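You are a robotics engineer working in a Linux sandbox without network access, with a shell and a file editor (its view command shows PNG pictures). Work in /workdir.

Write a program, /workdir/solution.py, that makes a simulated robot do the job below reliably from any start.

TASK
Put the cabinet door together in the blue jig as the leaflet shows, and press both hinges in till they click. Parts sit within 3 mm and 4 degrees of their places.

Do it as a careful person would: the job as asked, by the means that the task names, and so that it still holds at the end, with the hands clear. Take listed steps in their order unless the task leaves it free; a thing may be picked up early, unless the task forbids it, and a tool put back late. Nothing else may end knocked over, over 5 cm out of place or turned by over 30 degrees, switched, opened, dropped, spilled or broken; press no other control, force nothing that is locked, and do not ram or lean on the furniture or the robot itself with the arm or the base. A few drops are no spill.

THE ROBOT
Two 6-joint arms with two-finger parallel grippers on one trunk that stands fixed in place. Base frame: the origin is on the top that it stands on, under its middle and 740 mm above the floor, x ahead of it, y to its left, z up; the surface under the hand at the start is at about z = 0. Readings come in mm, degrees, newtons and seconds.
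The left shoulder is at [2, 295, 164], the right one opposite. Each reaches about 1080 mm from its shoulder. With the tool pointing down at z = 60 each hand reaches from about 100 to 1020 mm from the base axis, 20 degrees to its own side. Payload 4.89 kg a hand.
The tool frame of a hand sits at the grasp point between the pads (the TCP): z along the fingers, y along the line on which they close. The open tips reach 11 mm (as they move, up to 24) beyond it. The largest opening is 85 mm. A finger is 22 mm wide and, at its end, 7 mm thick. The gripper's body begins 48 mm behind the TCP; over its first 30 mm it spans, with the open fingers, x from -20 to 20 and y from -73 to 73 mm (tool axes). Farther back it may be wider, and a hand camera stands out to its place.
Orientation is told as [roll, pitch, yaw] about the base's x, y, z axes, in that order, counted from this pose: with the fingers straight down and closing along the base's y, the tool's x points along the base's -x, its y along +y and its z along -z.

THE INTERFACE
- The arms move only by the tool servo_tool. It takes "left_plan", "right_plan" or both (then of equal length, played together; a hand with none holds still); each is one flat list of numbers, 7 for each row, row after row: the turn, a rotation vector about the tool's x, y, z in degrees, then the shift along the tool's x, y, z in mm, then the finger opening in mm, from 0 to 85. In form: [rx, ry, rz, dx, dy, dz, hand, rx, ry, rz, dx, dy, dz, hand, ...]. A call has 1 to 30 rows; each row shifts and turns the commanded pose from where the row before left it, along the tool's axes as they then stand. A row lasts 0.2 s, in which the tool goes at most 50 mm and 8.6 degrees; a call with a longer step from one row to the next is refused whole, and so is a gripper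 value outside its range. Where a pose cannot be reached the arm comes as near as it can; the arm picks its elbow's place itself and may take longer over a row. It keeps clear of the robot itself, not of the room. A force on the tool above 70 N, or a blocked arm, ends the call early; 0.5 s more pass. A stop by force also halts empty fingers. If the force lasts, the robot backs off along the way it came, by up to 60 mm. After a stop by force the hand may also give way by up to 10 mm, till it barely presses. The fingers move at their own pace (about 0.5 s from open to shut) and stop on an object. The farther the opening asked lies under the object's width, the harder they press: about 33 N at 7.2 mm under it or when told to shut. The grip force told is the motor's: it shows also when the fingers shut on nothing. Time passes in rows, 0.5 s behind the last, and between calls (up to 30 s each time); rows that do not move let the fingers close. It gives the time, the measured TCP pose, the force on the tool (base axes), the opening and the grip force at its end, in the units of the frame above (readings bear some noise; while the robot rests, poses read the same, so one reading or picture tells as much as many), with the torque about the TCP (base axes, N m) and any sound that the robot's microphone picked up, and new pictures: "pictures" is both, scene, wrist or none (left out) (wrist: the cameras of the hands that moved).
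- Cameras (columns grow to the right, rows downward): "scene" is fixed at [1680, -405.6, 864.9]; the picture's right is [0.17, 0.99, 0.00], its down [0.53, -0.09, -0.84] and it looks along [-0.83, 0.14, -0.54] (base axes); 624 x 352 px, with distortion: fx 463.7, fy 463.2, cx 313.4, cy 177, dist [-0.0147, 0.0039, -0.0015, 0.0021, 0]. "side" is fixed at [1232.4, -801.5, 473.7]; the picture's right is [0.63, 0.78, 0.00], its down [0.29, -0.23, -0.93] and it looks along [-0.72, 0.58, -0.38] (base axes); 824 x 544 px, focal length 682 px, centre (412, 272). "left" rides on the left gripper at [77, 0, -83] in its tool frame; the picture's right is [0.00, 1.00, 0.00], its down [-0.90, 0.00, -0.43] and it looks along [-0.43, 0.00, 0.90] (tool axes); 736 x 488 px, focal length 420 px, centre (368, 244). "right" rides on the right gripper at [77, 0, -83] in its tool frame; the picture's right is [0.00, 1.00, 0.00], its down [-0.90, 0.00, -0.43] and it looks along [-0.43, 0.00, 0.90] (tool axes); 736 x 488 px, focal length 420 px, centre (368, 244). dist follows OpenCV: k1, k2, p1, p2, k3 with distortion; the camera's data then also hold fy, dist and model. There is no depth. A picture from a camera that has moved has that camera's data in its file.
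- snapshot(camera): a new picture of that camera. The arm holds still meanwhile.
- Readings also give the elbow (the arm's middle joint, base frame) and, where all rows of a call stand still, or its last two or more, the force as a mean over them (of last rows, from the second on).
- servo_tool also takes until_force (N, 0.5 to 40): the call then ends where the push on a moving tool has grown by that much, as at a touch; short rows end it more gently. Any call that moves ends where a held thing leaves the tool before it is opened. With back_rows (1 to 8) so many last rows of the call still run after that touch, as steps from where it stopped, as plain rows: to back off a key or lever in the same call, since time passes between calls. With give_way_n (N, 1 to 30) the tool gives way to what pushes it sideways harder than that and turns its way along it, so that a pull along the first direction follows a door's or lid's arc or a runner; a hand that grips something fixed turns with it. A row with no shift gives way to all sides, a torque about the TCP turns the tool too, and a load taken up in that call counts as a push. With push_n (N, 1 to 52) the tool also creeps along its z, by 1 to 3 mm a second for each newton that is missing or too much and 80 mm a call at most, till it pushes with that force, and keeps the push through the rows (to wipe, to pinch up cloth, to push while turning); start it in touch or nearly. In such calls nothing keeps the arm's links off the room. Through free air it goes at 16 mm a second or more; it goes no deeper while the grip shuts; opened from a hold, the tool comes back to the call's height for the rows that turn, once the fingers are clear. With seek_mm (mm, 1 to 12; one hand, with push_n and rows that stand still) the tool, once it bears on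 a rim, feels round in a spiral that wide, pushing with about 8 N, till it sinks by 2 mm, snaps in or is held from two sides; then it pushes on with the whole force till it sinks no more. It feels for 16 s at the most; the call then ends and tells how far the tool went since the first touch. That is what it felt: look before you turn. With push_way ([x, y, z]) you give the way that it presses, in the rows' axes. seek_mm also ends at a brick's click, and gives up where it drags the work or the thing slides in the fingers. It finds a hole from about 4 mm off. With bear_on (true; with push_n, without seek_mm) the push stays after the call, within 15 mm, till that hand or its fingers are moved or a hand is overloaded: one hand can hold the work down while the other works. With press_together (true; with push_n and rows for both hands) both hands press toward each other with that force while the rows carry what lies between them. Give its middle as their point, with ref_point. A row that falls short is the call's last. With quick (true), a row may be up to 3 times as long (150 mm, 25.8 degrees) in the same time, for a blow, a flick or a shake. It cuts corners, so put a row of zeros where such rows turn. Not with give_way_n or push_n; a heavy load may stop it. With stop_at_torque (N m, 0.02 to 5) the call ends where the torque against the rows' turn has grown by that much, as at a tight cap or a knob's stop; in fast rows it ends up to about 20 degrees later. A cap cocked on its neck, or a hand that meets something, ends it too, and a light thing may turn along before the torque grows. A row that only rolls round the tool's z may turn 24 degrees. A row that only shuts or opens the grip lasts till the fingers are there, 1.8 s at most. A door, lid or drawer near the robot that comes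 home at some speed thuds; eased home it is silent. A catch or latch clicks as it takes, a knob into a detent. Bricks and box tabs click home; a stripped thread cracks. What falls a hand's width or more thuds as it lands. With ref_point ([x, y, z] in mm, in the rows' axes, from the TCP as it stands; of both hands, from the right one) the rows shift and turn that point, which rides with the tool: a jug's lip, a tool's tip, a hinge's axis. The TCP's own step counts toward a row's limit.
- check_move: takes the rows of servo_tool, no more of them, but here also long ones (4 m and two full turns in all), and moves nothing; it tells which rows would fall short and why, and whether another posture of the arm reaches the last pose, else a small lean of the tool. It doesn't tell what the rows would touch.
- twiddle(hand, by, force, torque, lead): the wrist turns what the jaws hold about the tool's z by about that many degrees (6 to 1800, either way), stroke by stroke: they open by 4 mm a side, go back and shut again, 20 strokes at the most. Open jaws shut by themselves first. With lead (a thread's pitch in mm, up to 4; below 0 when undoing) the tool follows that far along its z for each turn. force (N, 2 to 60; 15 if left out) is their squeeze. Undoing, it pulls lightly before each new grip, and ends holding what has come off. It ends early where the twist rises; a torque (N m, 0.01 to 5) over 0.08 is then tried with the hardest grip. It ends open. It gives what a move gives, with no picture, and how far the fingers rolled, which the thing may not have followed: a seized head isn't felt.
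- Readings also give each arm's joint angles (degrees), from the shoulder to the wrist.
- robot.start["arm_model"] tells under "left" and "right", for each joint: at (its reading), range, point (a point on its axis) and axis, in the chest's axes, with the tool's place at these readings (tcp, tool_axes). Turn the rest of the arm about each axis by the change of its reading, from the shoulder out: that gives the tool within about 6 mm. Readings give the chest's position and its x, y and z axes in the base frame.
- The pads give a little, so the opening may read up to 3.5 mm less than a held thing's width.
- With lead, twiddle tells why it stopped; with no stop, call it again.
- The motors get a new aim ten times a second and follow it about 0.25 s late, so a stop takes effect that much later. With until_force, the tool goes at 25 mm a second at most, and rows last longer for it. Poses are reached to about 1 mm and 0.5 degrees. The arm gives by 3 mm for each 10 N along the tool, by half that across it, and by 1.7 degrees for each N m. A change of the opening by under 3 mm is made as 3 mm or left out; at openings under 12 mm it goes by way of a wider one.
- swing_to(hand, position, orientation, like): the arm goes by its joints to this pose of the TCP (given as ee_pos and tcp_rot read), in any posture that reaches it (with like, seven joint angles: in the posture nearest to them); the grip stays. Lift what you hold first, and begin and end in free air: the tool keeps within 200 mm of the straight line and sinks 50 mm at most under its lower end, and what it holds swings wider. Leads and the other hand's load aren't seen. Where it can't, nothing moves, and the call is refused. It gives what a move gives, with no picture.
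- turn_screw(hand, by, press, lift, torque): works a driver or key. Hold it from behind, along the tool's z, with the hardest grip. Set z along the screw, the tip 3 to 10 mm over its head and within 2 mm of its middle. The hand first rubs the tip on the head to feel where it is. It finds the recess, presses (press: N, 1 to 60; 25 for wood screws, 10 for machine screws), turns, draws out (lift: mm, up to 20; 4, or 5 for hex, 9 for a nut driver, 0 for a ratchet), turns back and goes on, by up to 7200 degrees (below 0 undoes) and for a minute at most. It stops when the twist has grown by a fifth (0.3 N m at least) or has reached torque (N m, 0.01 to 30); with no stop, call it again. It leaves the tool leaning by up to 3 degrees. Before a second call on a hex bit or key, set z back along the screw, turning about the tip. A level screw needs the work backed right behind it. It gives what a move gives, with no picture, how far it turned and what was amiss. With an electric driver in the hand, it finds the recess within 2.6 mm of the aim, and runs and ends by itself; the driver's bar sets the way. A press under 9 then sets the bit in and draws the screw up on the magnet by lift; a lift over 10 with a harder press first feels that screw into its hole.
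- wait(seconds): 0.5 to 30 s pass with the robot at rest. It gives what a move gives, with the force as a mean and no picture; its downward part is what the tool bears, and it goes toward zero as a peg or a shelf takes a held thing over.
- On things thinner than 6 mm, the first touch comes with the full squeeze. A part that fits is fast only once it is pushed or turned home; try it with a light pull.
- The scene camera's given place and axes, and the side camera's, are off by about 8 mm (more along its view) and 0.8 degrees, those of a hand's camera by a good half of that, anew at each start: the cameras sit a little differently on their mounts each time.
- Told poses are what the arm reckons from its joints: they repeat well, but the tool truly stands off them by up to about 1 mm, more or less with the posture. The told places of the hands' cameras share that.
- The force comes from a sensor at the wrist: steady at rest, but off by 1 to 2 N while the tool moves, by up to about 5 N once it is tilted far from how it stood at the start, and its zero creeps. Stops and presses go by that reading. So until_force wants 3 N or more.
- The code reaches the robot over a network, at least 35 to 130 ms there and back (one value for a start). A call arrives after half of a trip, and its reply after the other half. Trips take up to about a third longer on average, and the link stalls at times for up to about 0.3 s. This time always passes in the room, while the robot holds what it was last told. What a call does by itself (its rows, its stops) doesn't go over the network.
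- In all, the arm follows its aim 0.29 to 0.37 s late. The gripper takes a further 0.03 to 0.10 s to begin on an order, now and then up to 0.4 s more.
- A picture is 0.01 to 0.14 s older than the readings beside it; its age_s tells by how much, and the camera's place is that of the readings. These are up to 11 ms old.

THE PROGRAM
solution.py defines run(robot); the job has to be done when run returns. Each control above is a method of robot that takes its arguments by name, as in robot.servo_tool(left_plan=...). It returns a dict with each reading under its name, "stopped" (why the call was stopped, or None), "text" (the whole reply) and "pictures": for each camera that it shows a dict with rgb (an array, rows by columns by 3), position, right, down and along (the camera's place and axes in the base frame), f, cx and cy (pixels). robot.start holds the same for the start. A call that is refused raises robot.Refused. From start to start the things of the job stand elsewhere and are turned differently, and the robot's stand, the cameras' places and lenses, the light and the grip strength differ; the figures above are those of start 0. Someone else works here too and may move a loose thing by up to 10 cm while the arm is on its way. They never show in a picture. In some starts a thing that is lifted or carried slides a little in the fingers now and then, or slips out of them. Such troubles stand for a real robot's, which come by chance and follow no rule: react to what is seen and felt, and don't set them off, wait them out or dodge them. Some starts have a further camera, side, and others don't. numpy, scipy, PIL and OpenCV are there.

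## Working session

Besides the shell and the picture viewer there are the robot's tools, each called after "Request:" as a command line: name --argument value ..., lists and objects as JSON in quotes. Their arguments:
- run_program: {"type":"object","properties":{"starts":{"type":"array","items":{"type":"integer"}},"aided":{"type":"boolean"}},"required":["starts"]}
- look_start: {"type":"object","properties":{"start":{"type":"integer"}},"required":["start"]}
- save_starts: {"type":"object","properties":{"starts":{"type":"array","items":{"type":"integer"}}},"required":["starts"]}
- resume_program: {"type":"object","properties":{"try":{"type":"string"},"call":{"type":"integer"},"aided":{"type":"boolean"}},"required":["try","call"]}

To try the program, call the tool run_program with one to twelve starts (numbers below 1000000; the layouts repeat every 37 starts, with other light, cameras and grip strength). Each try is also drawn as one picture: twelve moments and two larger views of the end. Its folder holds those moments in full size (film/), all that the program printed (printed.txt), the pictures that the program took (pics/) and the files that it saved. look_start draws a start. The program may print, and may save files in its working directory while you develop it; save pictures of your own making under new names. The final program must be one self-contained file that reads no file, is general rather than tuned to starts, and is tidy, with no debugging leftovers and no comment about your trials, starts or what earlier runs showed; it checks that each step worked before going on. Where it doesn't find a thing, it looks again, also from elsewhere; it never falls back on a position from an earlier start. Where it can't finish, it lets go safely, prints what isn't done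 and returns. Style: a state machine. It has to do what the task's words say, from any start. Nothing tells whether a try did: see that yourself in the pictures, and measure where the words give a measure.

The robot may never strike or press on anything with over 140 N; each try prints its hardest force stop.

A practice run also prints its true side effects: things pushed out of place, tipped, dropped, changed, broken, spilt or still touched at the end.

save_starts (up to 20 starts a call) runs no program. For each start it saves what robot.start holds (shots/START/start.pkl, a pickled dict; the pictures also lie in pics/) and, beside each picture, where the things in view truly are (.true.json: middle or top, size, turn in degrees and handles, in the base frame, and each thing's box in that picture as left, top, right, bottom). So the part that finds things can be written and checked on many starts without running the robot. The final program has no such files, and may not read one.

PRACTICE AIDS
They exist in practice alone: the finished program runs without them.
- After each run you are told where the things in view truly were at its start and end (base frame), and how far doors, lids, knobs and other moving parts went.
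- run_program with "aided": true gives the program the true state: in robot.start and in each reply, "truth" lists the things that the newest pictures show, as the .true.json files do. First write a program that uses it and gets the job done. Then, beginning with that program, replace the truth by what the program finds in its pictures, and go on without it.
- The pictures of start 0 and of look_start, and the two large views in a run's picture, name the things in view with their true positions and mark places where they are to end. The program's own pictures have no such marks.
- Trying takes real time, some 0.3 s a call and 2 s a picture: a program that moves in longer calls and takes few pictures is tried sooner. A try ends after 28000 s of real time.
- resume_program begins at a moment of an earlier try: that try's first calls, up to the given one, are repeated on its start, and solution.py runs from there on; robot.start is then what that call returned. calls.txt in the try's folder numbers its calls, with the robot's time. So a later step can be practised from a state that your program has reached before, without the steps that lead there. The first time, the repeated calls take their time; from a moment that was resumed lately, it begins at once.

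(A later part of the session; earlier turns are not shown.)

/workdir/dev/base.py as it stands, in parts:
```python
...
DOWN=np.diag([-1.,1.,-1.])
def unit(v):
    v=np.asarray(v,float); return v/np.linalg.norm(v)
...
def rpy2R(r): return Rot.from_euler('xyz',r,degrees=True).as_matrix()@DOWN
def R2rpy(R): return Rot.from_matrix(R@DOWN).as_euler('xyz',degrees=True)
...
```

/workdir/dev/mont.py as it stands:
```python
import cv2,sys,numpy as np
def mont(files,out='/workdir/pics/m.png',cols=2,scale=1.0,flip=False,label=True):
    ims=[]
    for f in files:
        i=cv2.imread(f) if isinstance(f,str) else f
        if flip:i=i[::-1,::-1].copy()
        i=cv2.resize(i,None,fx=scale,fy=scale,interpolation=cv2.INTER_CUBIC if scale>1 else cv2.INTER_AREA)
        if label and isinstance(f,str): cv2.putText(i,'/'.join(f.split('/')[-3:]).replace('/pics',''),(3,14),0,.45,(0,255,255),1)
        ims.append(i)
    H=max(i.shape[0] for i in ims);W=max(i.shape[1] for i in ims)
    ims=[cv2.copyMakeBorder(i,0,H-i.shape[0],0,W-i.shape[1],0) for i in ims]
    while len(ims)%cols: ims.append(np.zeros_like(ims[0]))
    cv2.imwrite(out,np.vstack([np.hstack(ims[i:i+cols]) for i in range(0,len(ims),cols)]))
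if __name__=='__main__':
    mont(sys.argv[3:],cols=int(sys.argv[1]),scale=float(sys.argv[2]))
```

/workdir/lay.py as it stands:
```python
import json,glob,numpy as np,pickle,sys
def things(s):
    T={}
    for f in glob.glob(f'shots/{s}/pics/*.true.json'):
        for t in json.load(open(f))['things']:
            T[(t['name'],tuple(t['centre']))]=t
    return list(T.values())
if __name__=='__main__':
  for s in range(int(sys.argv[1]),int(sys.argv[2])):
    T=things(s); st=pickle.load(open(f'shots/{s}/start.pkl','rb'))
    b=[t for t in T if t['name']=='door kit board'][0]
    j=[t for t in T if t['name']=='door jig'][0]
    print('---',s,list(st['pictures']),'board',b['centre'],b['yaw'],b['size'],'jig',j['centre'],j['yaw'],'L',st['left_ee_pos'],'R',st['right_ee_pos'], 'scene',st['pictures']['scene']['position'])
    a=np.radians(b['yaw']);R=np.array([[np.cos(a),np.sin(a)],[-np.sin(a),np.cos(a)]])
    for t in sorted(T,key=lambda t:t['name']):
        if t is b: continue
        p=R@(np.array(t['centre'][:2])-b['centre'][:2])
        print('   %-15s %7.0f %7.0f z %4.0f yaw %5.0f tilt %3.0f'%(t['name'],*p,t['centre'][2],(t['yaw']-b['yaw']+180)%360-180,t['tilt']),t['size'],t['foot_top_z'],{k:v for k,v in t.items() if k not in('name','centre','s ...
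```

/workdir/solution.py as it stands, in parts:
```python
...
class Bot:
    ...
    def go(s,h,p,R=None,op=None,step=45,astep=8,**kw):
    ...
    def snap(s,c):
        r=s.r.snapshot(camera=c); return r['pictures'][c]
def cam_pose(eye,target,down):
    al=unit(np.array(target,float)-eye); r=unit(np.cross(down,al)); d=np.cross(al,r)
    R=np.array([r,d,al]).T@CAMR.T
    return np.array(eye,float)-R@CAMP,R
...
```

View /workdir/pics/m.png

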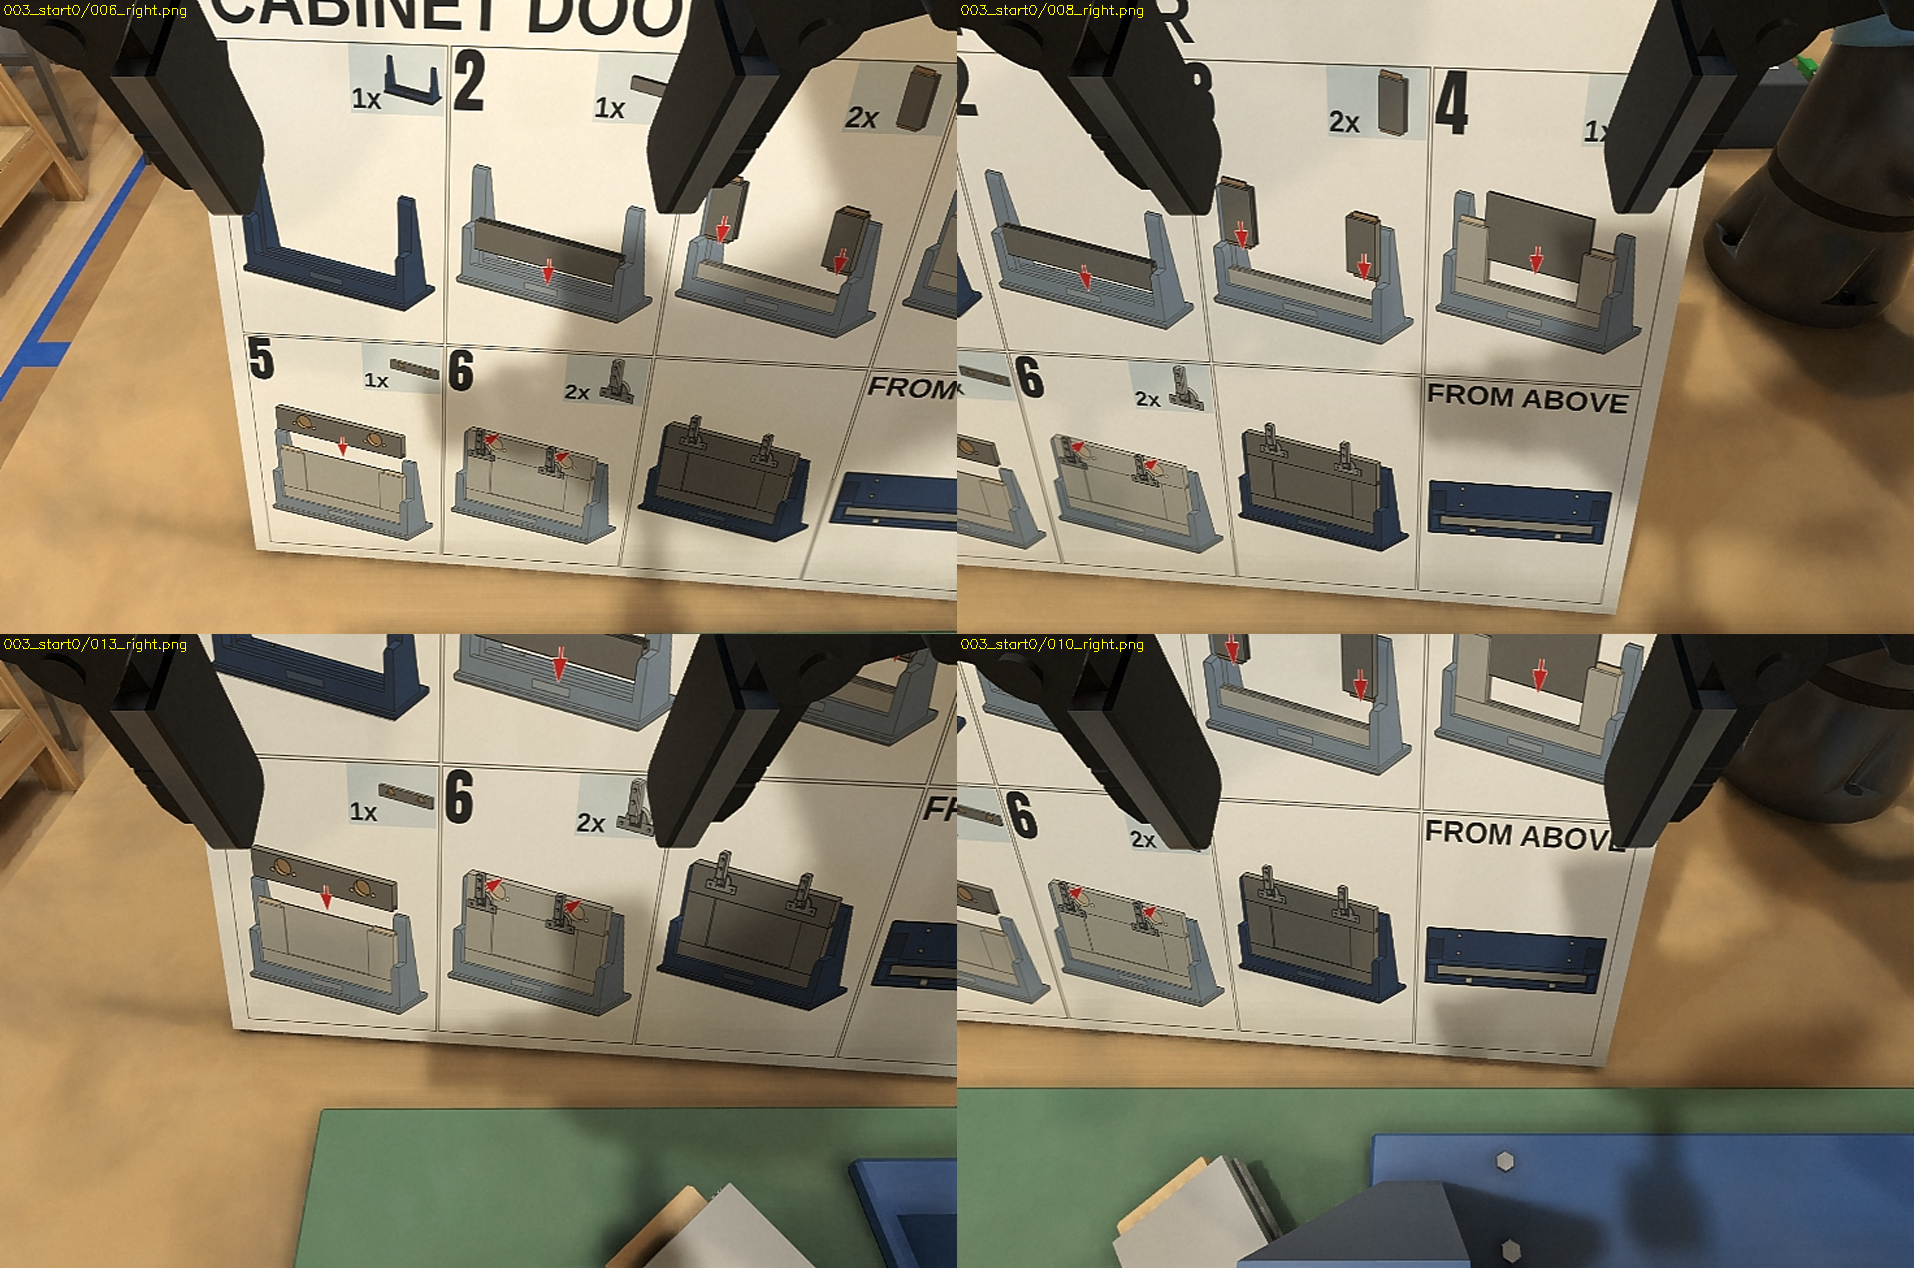

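View /workdir/pics/m2.png

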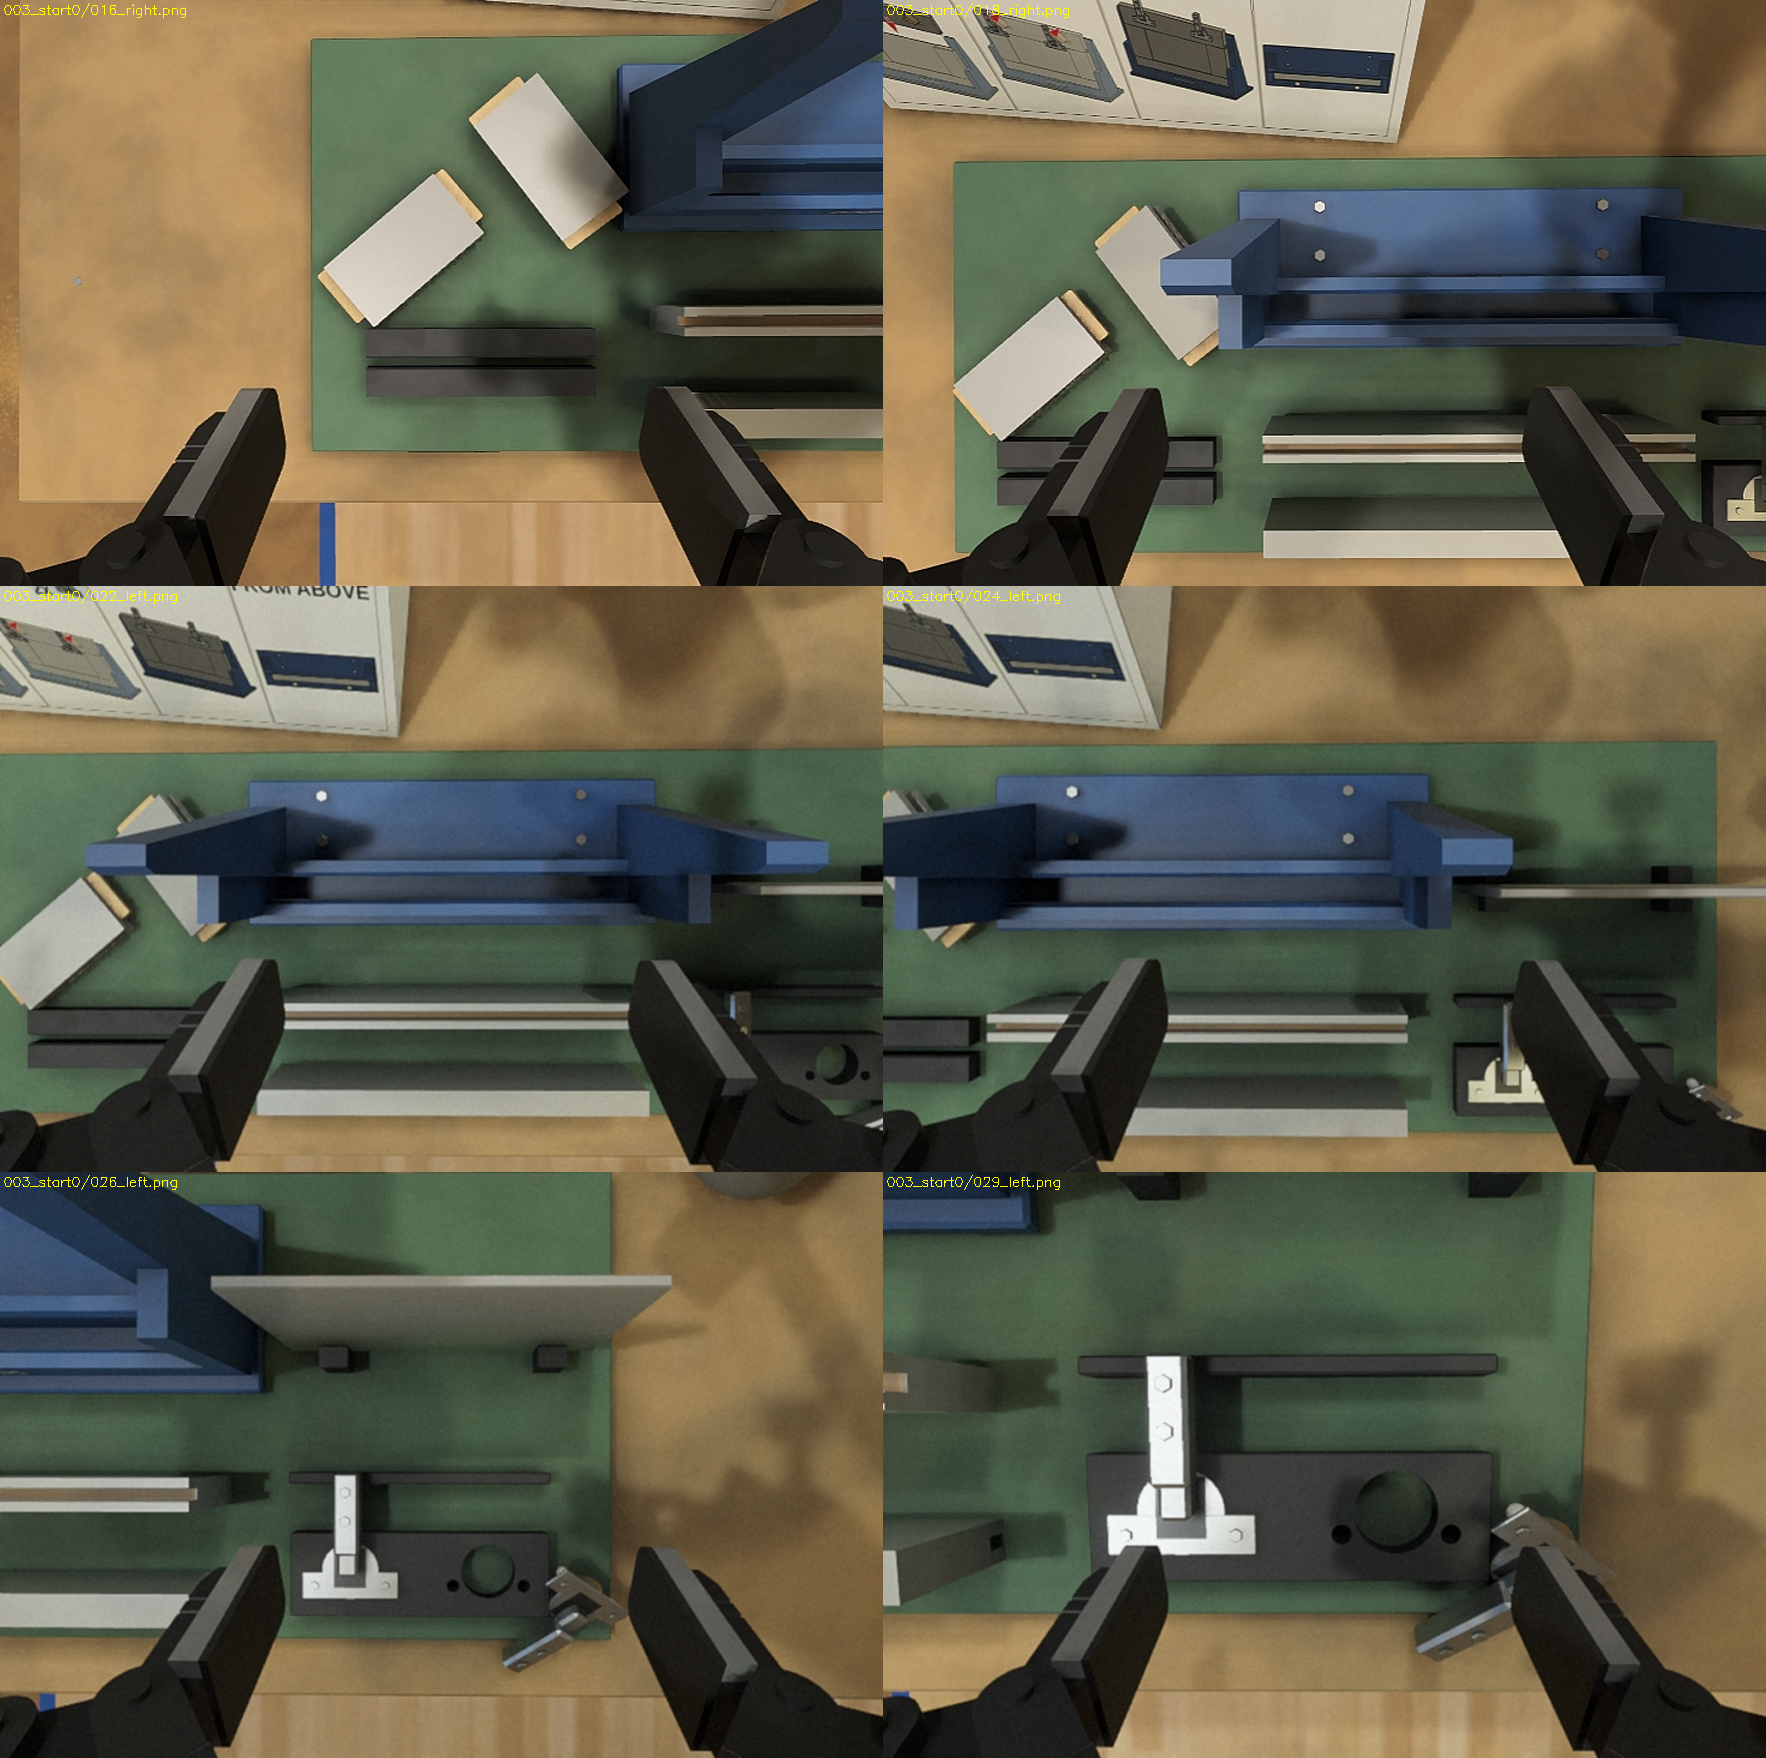

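```bash
cd /workdir; sed -i "s/b=\[t for t in T if t\['name'\]=='door kit board'\]\[0\]/b=([t for t in T if t['name']=='door kit board']+[dict(centre=[534,-187,17],yaw=135,size='??')])[0]/; s/j=\[t for t in T if t\['name'\]=='door jig'\]\[0\]/j=([t for t in T if t['name']=='door jig']+[dict(centre=0,yaw=0)])[0]/" lay.py; python3 lay.py 23 27; python3 - <<'E'
import pickle,sys
sys.path.insert(0,'dev')
from mont import *
for s in range(27):
    st=pickle.load(open(f'shots/{s}/start.pkl','rb'));P=st['pictures']
    print(s,[(k,P[k]['rgb'].shape[:2],P[k]['f'],'dist' in P[k]) for k in P], st['left_tcp_rot'],st['right_tcp_rot'],st['chest position'])
mont([f'shots/{s}/pics/000_scene.png' for s in range(12,27)],cols=3)
E
```

```text
--- 23 ['scene', 'right', 'left', 'side'] board [534, -187, 17] 135 ?? jig [484.0, -237.0, 119.0] 135.0 L [460.5, 114.2, 373.8] R [596.5, -522.9, 367.1] scene [1359.5 -456.3  713.7]
   bored stile           0    -124 z   41 yaw  -180 tilt  90 [300.0, 57.0, 19.0] [12.0, 69.0] 
   door jig             -0      71 z  119 yaw     0 tilt   0 [350.0, 125.0, 214.0] [12.0, 226.0] 
   door leaflet       -272     272 z  133 yaw    -2 tilt   0 [420.0, 193.0, 265.0] [0.0, 265.0] 
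   door panel          295      40 z   74 yaw     0 tilt   0 [203.0, 6.0, 123.0] [12.0, 135.0] 
   plain stile           0     -58 z   41 yaw     0 tilt   0 [300.0, 19.0, 57.0] [12.0, 69.0] 
   press-in hinge      235     -86 z   29 yaw  -180 tilt   0 [62.0, 82.0, 29.0] [15.0, 44.0] 
   press-in hinge      387    -100 z   27 yaw   -91 tilt   0 [62.0, 82.0, 29.0] [12.0, 41.0] 
   tenoned rail       -214     -86 z   38 yaw  -169 tilt  86 [57.0, 19.0, 124.0] [23.0, 52.0] 
   tenoned rail       -223       9 z   24 yaw   156 tilt  87 [57.0, 19.0, 124.0] [12.0, 37.0] 
--- 24 ['scene', 'right', 'left', 'side'] board [463.0, -187.0, 17.0] 135.0 [820.0, 320.0, 34.0] jig [414.0, -237.0, 119.0] 135.0 L [473.5, 36.9, 395.4] R [493.2, -367.5, 341.0] scene [1344.3 -363.5  756. ]
   bored stile           0    -124 z   41 yaw  -180 tilt  90 [300.0, 57.0, 19.0] [12.0, 69.0] 
   door jig             -1      70 z  119 yaw     0 tilt   0 [350.0, 125.0, 214.0] [12.0, 226.0] 
   door leaflet       -345     286 z  133 yaw     5 tilt   0 [420.0, 193.0, 265.0] [0.0, 265.0] 
   door panel          295      40 z   74 yaw     0 tilt   0 [203.0, 6.0, 123.0] [12.0, 135.0] 
   plain stile          -6     -84 z   41 yaw     0 tilt   0 [300.0, 19.0, 57.0] [12.0, 69.0] 
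   press-in hinge      233     131 z   23 yaw  -154 tilt  18 [62.0, 82.0, 29.0] [-3.0, 50.0] 
   press-in hinge      409     -43 z   15 yaw  -131 tilt   3 [62.0, 82.0, 29.0] [-3.0, 32.0] 
   tenoned rail       -344    -106 z   36 yaw    52 tilt  90 [57.0, 19.0, 124.0] [26.0, 45.0] 
   tenoned rail       -432    -158 z   18 yaw   -47 tilt  96 [57.0, 19.0, 124.0] [-1.0, 38.0] 
--- 25 ['scene', 'right', 'left', 'side'] board [534.0, -187.0, 17.0] 135.0 [820.0, 320.0, 34.0] jig [484.0, -237.0, 119.0] 135.0 L [551.2, 105.4, 314.6] R [565.1, -380.2, 357.8] scene [1291.  -394.7  929.7]
   bored stile           0    -124 z   41 yaw  -180 tilt  90 [300.0, 57.0, 19.0] [12.0, 69.0] 
   door jig             -0      71 z  119 yaw     0 tilt   0 [350.0, 125.0, 214.0] [12.0, 226.0] 
   door leaflet       -346     291 z  133 yaw    -4 tilt   0 [420.0, 193.0, 265.0] [0.0, 265.0] 
   door panel          295      40 z   74 yaw     0 tilt   0 [203.0, 6.0, 123.0] [12.0, 135.0] 
   plain stile           0     -58 z   41 yaw     0 tilt   0 [300.0, 19.0, 57.0] [12.0, 69.0] 
   press-in hinge      235     -86 z   29 yaw  -180 tilt   0 [62.0, 82.0, 29.0] [15.0, 44.0] 
   press-in hinge      383     -53 z   24 yaw     1 tilt  17 [62.0, 82.0, 29.0] [-2.0, 50.0] 
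   tenoned rail       -305      -8 z   22 yaw    65 tilt  90 [57.0, 19.0, 124.0] [12.0, 31.0] 
   tenoned rail       -375      27 z   31 yaw   153 tilt  90 [57.0, 19.0, 124.0] [12.0, 51.0] 
--- 26 ['scene', 'right', 'left', 'side'] board [569.0, -223.0, 17.0] 135.0 [820.0, 320.0, 34.0] jig [520.0, -272.0, 119.0] 135.0 L [557.9, 55.7, 383.8] R [491.6, -382.3, 368.5] scene [1752.4 -694.9  870.2]
   bored stile           1    -125 z   41 yaw  -180 tilt  90 [300.0, 57.0, 19.0] [12.0, 69.0] 
   door jig             -0      69 z  119 yaw     0 tilt   0 [350.0, 125.0, 214.0] [12.0, 226.0] 
   door leaflet       -363     290 z  133 yaw    -6 tilt   0 [420.0, 193.0, 265.0] [0.0, 265.0] 
   door panel          296      40 z   74 yaw     0 tilt   0 [203.0, 6.0, 123.0] [12.0, 135.0] 
   plain stile           1     -59 z   41 yaw     0 tilt   0 [300.0, 19.0, 57.0] [12.0, 69.0] 
   press-in hinge      434    -110 z   14 yaw    21 tilt  28 [62.0, 82.0, 29.0] [-22.0, 50.0] 
   press-in hinge      298     -45 z   29 yaw    39 tilt   5 [62.0, 82.0, 29.0] [11.0, 48.0] 
   tenoned rail       -327      12 z   22 yaw    54 tilt  90 [57.0, 19.0, 124.0] [12.0, 31.0] 
   tenoned rail       -220      37 z   28 yaw   160 tilt  83 [57.0, 19.0, 124.0] [11.0, 44.0] 
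0 [('scene', (352, 624), 463.7, True), ('right', (488, 736), 420.2, False), ('left', (488, 736), 420.2, False), ('side', (544, 824), 681.6, False)] [0.0, 0.1, 0.3] [0.0, 0.0, 0.0] [0.1, -0.1, 163.8]
1 [('scene', (352, 624), 456.7, True), ('right', (488, 736), 420.2, False), ('left', (488, 736), 420.2, False), ('side', (544, 824), 742.5, False)] [0.0, 0.0, 0.0] [0.0, 0.0, 0.1] [0.1, 0.0, 163.9]
2 [('scene', (352, 624), 463.7, True), ('right', (488, 736), 420.2, False), ('left', (488, 736), 420.2, False), ('side', (544, 824), 705.6, False)] [0.0, 0.0, 0.0] [0.0, 0.0, 0.0] [0.1, -0.0, 164.1]
3 [('scene', (352, 624), 371.7, True), ('right', (488, 736), 420.2, False), ('left', (488, 736), 420.2, False), ('side', (544, 824), 731.5, False)] [0.0, 0.0, 0.1] [0.0, 0.0, 0.0] [-0.1, -0.1, 163.9]
4 [('scene', (352, 624), 463.7, True), ('right', (488, 736), 420.2, False), ('left', (488, 736), 420.2, False), ('side', (544, 824), 747.3, False)] [0.0, 0.0, 0.1] [0.0, 0.0, 0.1] [-0.1, -0.1, 164.2]
5 [('scene', (352, 624), 447.8, True), ('right', (488, 736), 420.2, False), ('left', (488, 736), 420.2, False), ('side', (544, 824), 717.2, False)] [0.0, 0.0, 0.0] [0.0, -0.1, 0.0] [-0.1, -0.0, 164.1]
6 [('scene', (352, 624), 330.3, True), ('right', (488, 736), 420.2, False), ('left', (488, 736), 420.2, False), ('side', (544, 824), 692.9, False)] [0.0, -0.1, -0.1] [-0.1, 0.0, 0.1] [-0.0, -0.2, 163.9]
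7 [('scene', (352, 624), 328.2, True), ('right', (488, 736), 420.2, False), ('left', (488, 736), 420.2, False), ('side', (544, 824), 747.3, False)] [0.0, 0.0, 0.0] [0.0, 0.0, 0.0] [-0.1, 0.0, 164.1]
8 [('scene', (352, 624), 345.5, True), ('right', (488, 736), 420.2, False), ('left', (488, 736), 420.2, False), ('side', (544, 824), 621.9, False)] [0.0, 0.0, 0.0] [0.1, 0.0, 0.0] [0.0, 0.1, 164.0]
9 [('scene', (352, 624), 463.7, True), ('right', (488, 736), 420.2, False), ('left', (488, 736), 420.2, False), ('side', (544, 824), 639.4, False)] [0.1, 0.1, 0.0] [0.0, 0.2, 0.0] [-0.1, -0.1, 163.9]
10 [('scene', (352, 624), 463.7, True), ('right', (488, 736), 420.2, False), ('left', (488, 736), 420.2, False), ('side', (544, 824), 669.6, False)] [0.0, 0.0, 0.0] [0.0, 0.0, 0.0] [-0.1, 0.1, 163.7]
11 [('scene', (352, 624), 344.5, True), ('right', (488, 736), 420.2, False), ('left', (488, 736), 420.2, False), ('side', (544, 824), 747.3, False)] [-0.1, 0.0, 0.0] [0.0, 0.0, 0.1] [0.1, -0.1, 164.0]
12 [('scene', (352, 624), 451.4, True), ('right', (488, 736), 420.2, False), ('left', (488, 736), 420.2, False), ('side', (544, 824), 747.3, False)] [0.0, 0.0, 0.0] [0.0, -0.1, 0.0] [0.1, 0.0, 164.1]
13 [('scene', (352, 624), 383.0, True), ('right', (488, 736), 420.2, False), ('left', (488, 736), 420.2, False), ('side', (544, 824), 747.3, False)] [-0.1, -0.1, 0.0] [0.1, -0.1, 0.0] [-0.1, 0.2, 164.0]
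14 [('scene', (352, 624), 463.7, True), ('right', (488, 736), 420.2, False), ('left', (488, 736), 420.2, False), ('side', (544, 824), 602.6, False)] [0.0, 0.0, -0.1] [0.0, -0.1, 0.0] [0.1, 0.1, 163.8]
15 [('scene', (352, 624), 463.7, True), ('right', (488, 736), 420.2, False), ('left', (488, 736), 420.2, False), ('side', (544, 824), 745.5, False)] [0.0, 0.0, 0.0] [0.1, -0.1, 0.0] [0.1, -0.0, 164.1]
16 [('scene', (352, 624), 457.8, True), ('right', (488, 736), 420.2, False), ('left', (488, 736), 420.2, False), ('side', (544, 824), 747.3, False)] [0.0, 0.0, -0.1] [0.0, 0.0, 0.0] [0.2, -0.1, 164.1]
17 [('scene', (352, 624), 463.7, True), ('right', (488, 736), 420.2, False), ('left', (488, 736), 420.2, False), ('side', (544, 824), 747.3, False)] [0.1, 0.0, 0.1] [0.0, -0.1, 0.0] [-0.1, 0.1, 164.0]
18 [('scene', (352, 624), 463.7, True), ('right', (488, 736), 420.2, False), ('left', (488, 736), 420.2, False), ('side', (544, 824), 747.3, False)] [0.0, 0.0, 0.1] [0.0, 0.0, 0.1] [0.1, 0.0, 163.9]
19 [('scene', (352, 624), 398.2, True), ('right', (488, 736), 420.2, False), ('left', (488, 736), 420.2, False), ('side', (544, 824), 747.3, False)] [-0.2, -0.3, 0.0] [0.0, 0.0, 0.1] [0.0, 0.1, 163.9]
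20 [('scene', (352, 624), 318.7, True), ('right', (488, 736), 420.2, False), ('left', (488, 736), 420.2, False), ('side', (544, 824), 703.0, False)] [0.0, 0.0, 0.1] [0.0, 0.0, 0.1] [0.1, -0.0, 164.0]
21 [('scene', (352, 624), 404.9, True), ('right', (488, 736), 420.2, False), ('left', (488, 736), 420.2, False), ('side', (544, 824), 663.2, False)] [0.0, 0.0, 0.0] [0.0, 0.1, 0.0] [0.1, -0.0, 163.9]
22 [('scene', (352, 624), 372.5, True), ('right', (488, 736), 420.2, False), ('left', (488, 736), 420.2, False), ('side', (544, 824), 673.9, False)] [0.0, 0.0, 0.0] [0.0, 0.0, 0.0] [-0.1, 0.1, 163.9]
23 [('scene', (352, 624), 463.7, True), ('right', (488, 736), 420.2, False), ('left', (488, 736), 420.2, False), ('side', (544, 824), 747.3, False)] [0.0, 0.0, 0.0] [0.0, 0.0, 0.0] [0.1, -0.1, 164.1]
24 [('scene', (352, 624), 353.1, True), ('right', (488, 736), 420.2, False), ('left', (488, 736), 420.2, False), ('side', (544, 824), 747.3, False)] [-0.1, 0.0, 0.1] [0.0, 0.0, 0.0] [0.1, 0.2, 164.0]
25 [('scene', (352, 624), 426.3, True), ('right', (488, 736), 420.2, False), ('left', (488, 736), 420.2, False), ('side', (544, 824), 706.3, False)] [0.0, 0.0, 0.0] [0.0, 0.0, 0.0] [-0.1, 0.1, 164.2]
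26 [('scene', (352, 624), 463.7, True), ('right', (488, 736), 420.2, False), ('left', (488, 736), 420.2, False), ('side', (544, 824), 745.5, False)] [0.0, 0.0, 0.0] [0.0, 0.0, 0.1] [0.0, 0.2, 164.1]
```

View /workdir/pics/m.png

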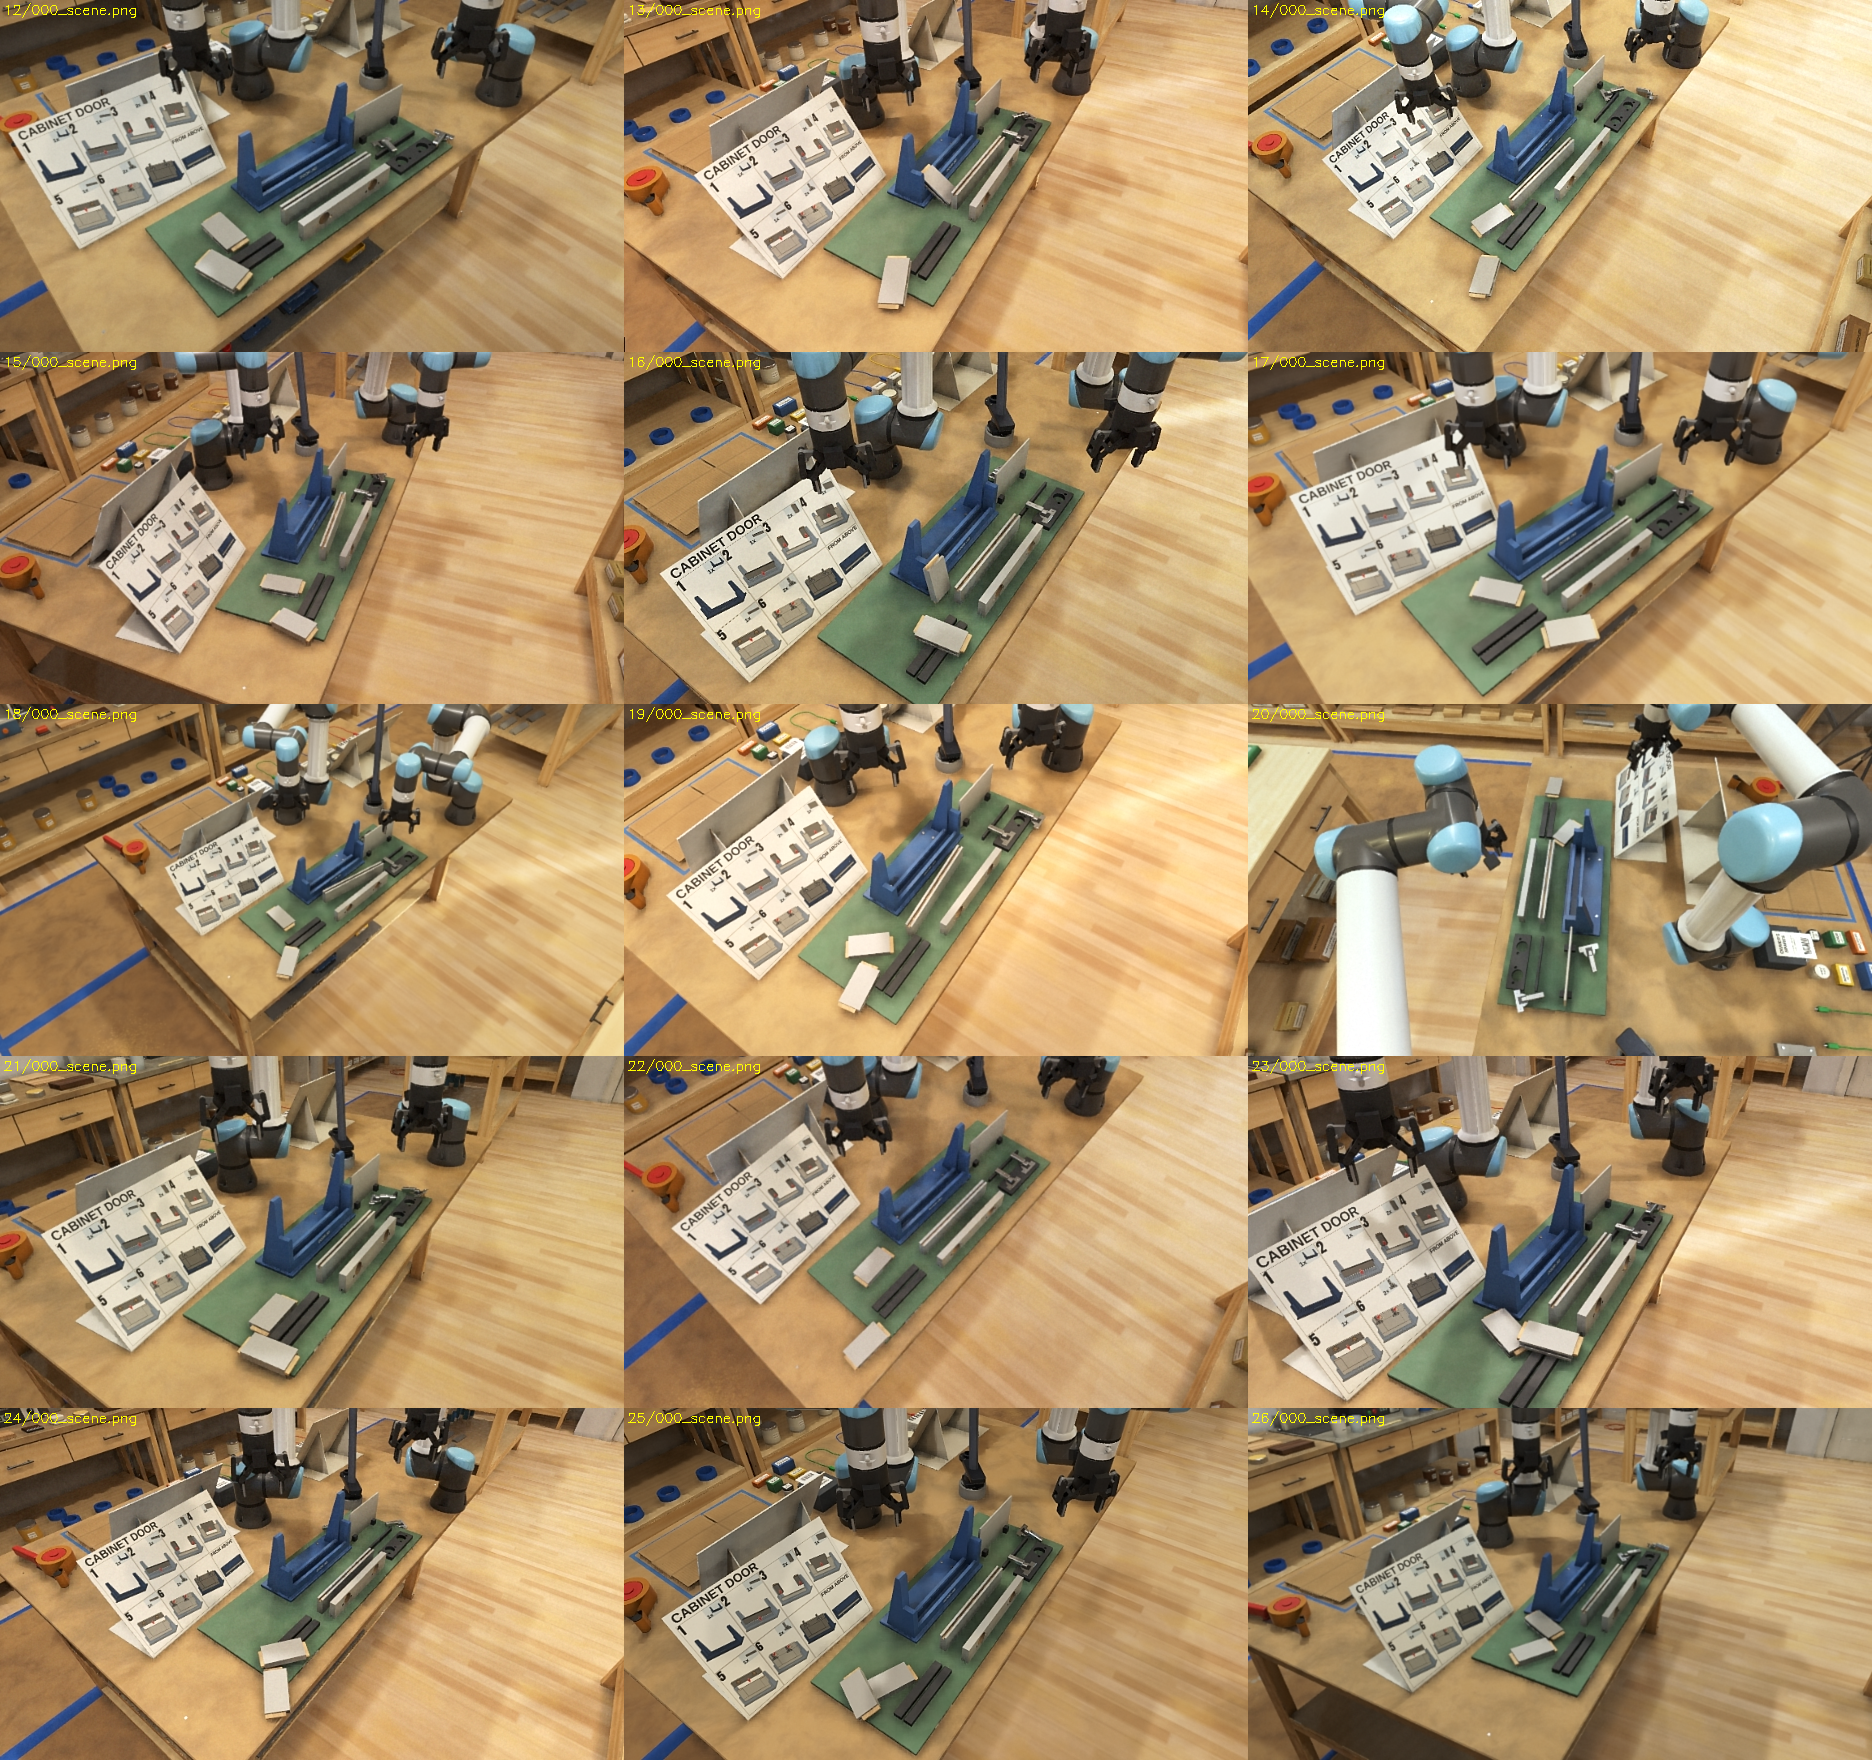

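```bash
cd /workdir; cat > dev/kin0.py <<'E'
def Rx(a): c,s=np.cos(a),np.sin(a); return np.array([[1,0,0],[0,c,-s],[0,s,c]])
def Ry(a): c,s=np.cos(a),np.sin(a); return np.array([[c,0,s],[0,1,0],[-s,0,c]])
def Rz(a): c,s=np.cos(a),np.sin(a); return np.array([[c,-s,0],[s,c,0],[0,0,1]])
MIR=np.diag([1.,-1,1]);BASE=np.array([60.,-420,163.9])
LIM=np.array([[-170,170],[-95,112],[2,164],[-66,273],[-170,170],[-175,175.]])
def fk(h,q):
    q=np.radians(q);A=Rz(q[0]);B=A@Ry(q[1]+q[2]-q[3]);R=B@Rx(np.pi/2-q[4])@Rz(-q[5])@DOWN
    p=BASE+A@(Ry(q[1])[:,2]*425+Ry(q[1]+q[2])[:,2]*392+[0,134,0])+B[:,0]*100+R[:,2]*242
    return (MIR@p,MIR@R@MIR) if h=='left' else (p,R)
def ik(h,p,R):
    if h=='left':p,R=MIR@p,MIR@R@MIR
    w=p-242*R[:,2]-BASE;r=np.hypot(w[0],w[1])
    if r<135:return []
    q0=np.arctan2(w[1],w[0])-np.arcsin(134/r);A=Rz(q0);M=A.T@R@DOWN;w=A.T@w;out=[]
    b0=np.arcsin(np.clip(-M[1,2],-1,1))
    for b in(b0,np.pi-b0):
        c=np.sign(np.cos(b));phi=np.arctan2(c*M[0,2],c*M[2,2]);g=np.arctan2(c*M[1,0],c*M[1,1])
        x,z=w[0]-100*np.cos(phi),w[2]+100*np.sin(phi);k=(x*x+z*z-425**2-392**2)/(2*425*392)
        if abs(k)>1:continue
        q2=np.arccos(k);q1=np.arctan2(x,z)-np.arctan2(392*np.sin(q2),425+392*k)
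        q=np.degrees([q0,q1,q2,q1+q2-phi,np.pi/2-b,-g]);m=LIM.mean(1);q=(q-m+180)%360-180+m
        if (q>=LIM[:,0]).all() and (q<=LIM[:,1]).all():out.append(q)
    return out
E
cat dev/base.py dev/kin0.py > dev/bk.py; python3 - <<'E'
import sys;sys.path.insert(0,'dev')
from bk import *
np.set_printoptions(precision=1,suppress=True,linewidth=150)
for h,q,p,r in [('left',[21.8, 3.7, 120.7, 115.7, 71.4, 65.4],[366.9, 69.4, 125.4],[0.3, 20.4, 45.0]),('right',[-17.7, -4.4, 79.4, 62.7, 112.4, -60.1],[450.5, -500.4, 449.0],[-0.1, 25.4, 44.9])]:
    P,R=fk(h,q);print(P,R2rpy(R),ik(h,np.array(p),rpy2R(r)))
U=unit([-1,1,0]);V=unit([-1,-1,0]);Z=np.array([0,0,1.])
for O in ([463,-187,0],[534,-187,0],[605,-258,0],[499,-152,0],[534,-258,0],[569,-223,0]):
  print(O)
  for u,z in((-122,160),(122,160)):
    p=O+U*u+V*35+Z*z
    for tilt in (0,30):
      zt=V*np.cos(np.radians(tilt))-Z*np.sin(np.radians(tilt)); x=Z*np.cos(np.radians(tilt))+V*np.sin(np.radians(tilt));R=np.array([x,np.cross(zt,x),zt]).T
      print(' ',u,tilt,'L',*ik('left',p,R),'R',*ik('right',p,R))
E
```

```text
[366.9  69.8 124.7] [ 0.4 20.5 45.1] [array([ 21.9,   3.6, 120.7, 115.7,  71.4,  65.4])]
[ 450.  -500.6  449.2] [-0.1 25.4 44.8] [array([-17.6,  -4.4,  79.4,  62.8, 112.4, -60.1]), array([ -17.6,   22.1,   54.8,  244.7, -112.4,  119.9])]
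[463, -187, 0]
  -122 0 L R [ 13.7  51.6  63.8  25.4 121.3   0. ]
  -122 30 L [33.7 55.5 48.1 84.8 31.9 68.2] R [ 12.3  34.1  78.8  57.3 117.9 -17.8] [  12.3   59.3   58.4  242.2 -117.9  162.2]
  122 0 L [25.9 38.8 88.  36.8 19.1  0. ] R [ 33.4  45.9  74.6  30.6 101.6   0. ]
  122 30 L [ 29.   23.5 102.3 100.3  33.6  60.2] R [ 32.8  28.9  86.7  56.1 100.6  -6.2] [  32.8   53.    72.   245.6 -100.6  173.8]
[534, -187, 0]
  -122 0 L R [ 12.4  62.   43.4  15.3 122.6   0. ]
  -122 30 L [31.1 68.5 21.5 67.5 32.8 63.8] R [ 11.1  43.   63.5  51.4 118.9 -18.6] [  11.1   71.    34.3  230.1 -118.9  161.4]
  122 0 L [23.2 45.4 75.7 31.1 21.8  0. ] R [ 30.2  52.8  61.5  24.3 104.8   0. ]
  122 30 L [25.9 29.7 91.4 91.6 35.1 55.3] [  25.9   58.1   55.4  264.   -35.1 -124.7] R [ 29.5  35.5  76.   52.4 103.4  -7.9] [  29.5   59.8   57.9  238.7 -103.4  172.1]
[605, -258, 0]
  -122 0 L R [  6.4  73.1  21.    4.1 128.6   0. ]
  -122 30 L R [  4.9  49.8  51.6  48.5 123.9 -22.8]
  122 0 L [26.1 59.5 48.3 17.8 18.9  0. ] R [ 22.4  54.8  57.5  22.3 112.6   0. ]
  122 30 L [28.5 42.1 71.1 86.9 33.9 59.3] R [ 21.4  37.2  73.2  52.6 110.3 -12.3] [  21.4   62.2   52.9  237.3 -110.3  167.7]
[499, -152, 0]
  -122 0 L R [ 15.7  58.8  49.6  18.4 119.3   0. ]
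  -122 30 L [30.3 56.4 45.  77.7 33.1 62.4] R [ 14.4  40.6  67.7  52.1 116.1 -16.5] [  14.4   66.9   42.8  233.6 -116.1  163.5]
  122 0 L [21.4 39.7 86.3 36.1 23.6  0. ] R [ 34.2  52.5  61.9  24.5 100.8   0. ]
  122 30 L [ 24.3  24.  100.   92.5  35.9  53. ] [  24.3   51.3   69.5  269.4  -35.9 -127. ] R [33.6 35.3 76.2 52.  99.8 -5.7] [ 33.6  59.5  58.7 238.6 -99.8 174.3]
[534, -258, 0]
  -122 0 L R [  7.   57.7  51.9  19.6 128.    0. ]
  -122 30 L R [  5.4  39.4  70.1  56.4 123.5 -22.5] [   5.4   66.6   43.   236.5 -123.5  157.5]
  122 0 L [28.7 50.9 65.  26.  16.3  0. ] R [ 24.8  46.9  72.9  29.8 110.2   0. ]
  122 30 L [31.3 35.3 84.  97.1 32.7 64.1] [  31.3   66.8   36.1  260.7  -32.7 -115.9] R [ 23.8  29.7  85.6  57.  108.3 -11. ] [  23.8   54.1   69.6  245.4 -108.3  169. ]
[569, -223, 0]
  -122 0 L R [  9.3  66.2  34.9  11.1 125.7   0. ]
  -122 30 L R [  7.8  46.   58.4  50.3 121.5 -20.8] [   7.8   77.4   20.9  224.2 -121.5  159.2]
  122 0 L [24.8 51.8 63.4 25.2 20.2  0. ] R [ 26.2  53.4  60.2  23.6 108.8   0. ]
  122 30 L [27.3 35.7 81.8 89.9 34.4 57.5] [  27.3   67.3   36.5  256.1  -34.4 -122.5] R [ 25.3  36.   75.2  52.7 107.  -10.1] [  25.3   60.6   56.3  238.4 -107.   169.9]
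```

```bash
cd /workdir; cat > dev/e2.py <<'E'
def run(robot):
    b=Bot(robot)
    O=np.array([534.,-187,0]);U=unit([-1,1,0]);V=unit([-1,-1,0]);Z=np.array([0,0,1.])
    def W(u,v,z): return O+U*u+V*v+Z*z
    def look(h,e,t,d,op=85):
        p,R=cam_pose(W(*e),W(*t),d)
        if not ik(h,p,R): print('no ik',h,e,t); return
        try:
            b.go(h,p,R,op=op); b.snap(h)
        except robot.Refused as ex: print('refused',ex)
    b.go('left',[450,350,400])
    h='right'
    look(h,(-100,50,480),(-100,50,0),-V)
    look(h,(-100,-50,450),(-100,0,0),-U)
    look(h,(-200,-100,400),(-100,50,50),U)
    look(h,(-330,-150,330),(-150,20,60),-V)
    look(h,(-275,0,250),(-275,10,20),-V)
    look(h,(-275,-100,220),(-275,10,20),-V)
    look(h,(-120,-250,330),(-100,0,60),-V)
    look(h,(-120,-300,260),(-100,-60,60),-V)
    look(h,(-90,-300,200),(-90,-120,50),-V)
    look(h,(-120,-250,400),(-100,0,60),-V)
    look(h,(-60,20,330),(-120,40,20),-V)
    look(h,(0,30,250),(0,30,20),-V)
    look(h,(0,30,450),(0,30,20),-V)
    b.go('right',[450,-500,450])
    h='left'
    look(h,(100,0,480),(100,0,0),-V)
    look(h,(100,0,480),(100,0,0),U)
    look(h,(250,-150,350),(100,30,60),-V)
    look(h,(280,-80,250),(280,-80,20),-V)
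    look(h,(280,-70,180),(280,-90,20),-V)
    look(h,(330,-80,180),(300,-80,20),U)
    look(h,(420,-80,170),(325,-80,30),U)
    look(h,(300,-80,200),(150,-90,40),U)
    look(h,(300,-200,170),(300,-80,30),-V)
    look(h,(300,-200,300),(300,40,70),-V)
    look(h,(100,-300,260),(80,-60,60),-V)
E
cat dev/bk.py dev/e2.py > solution.py
```

```text
(no output)
```

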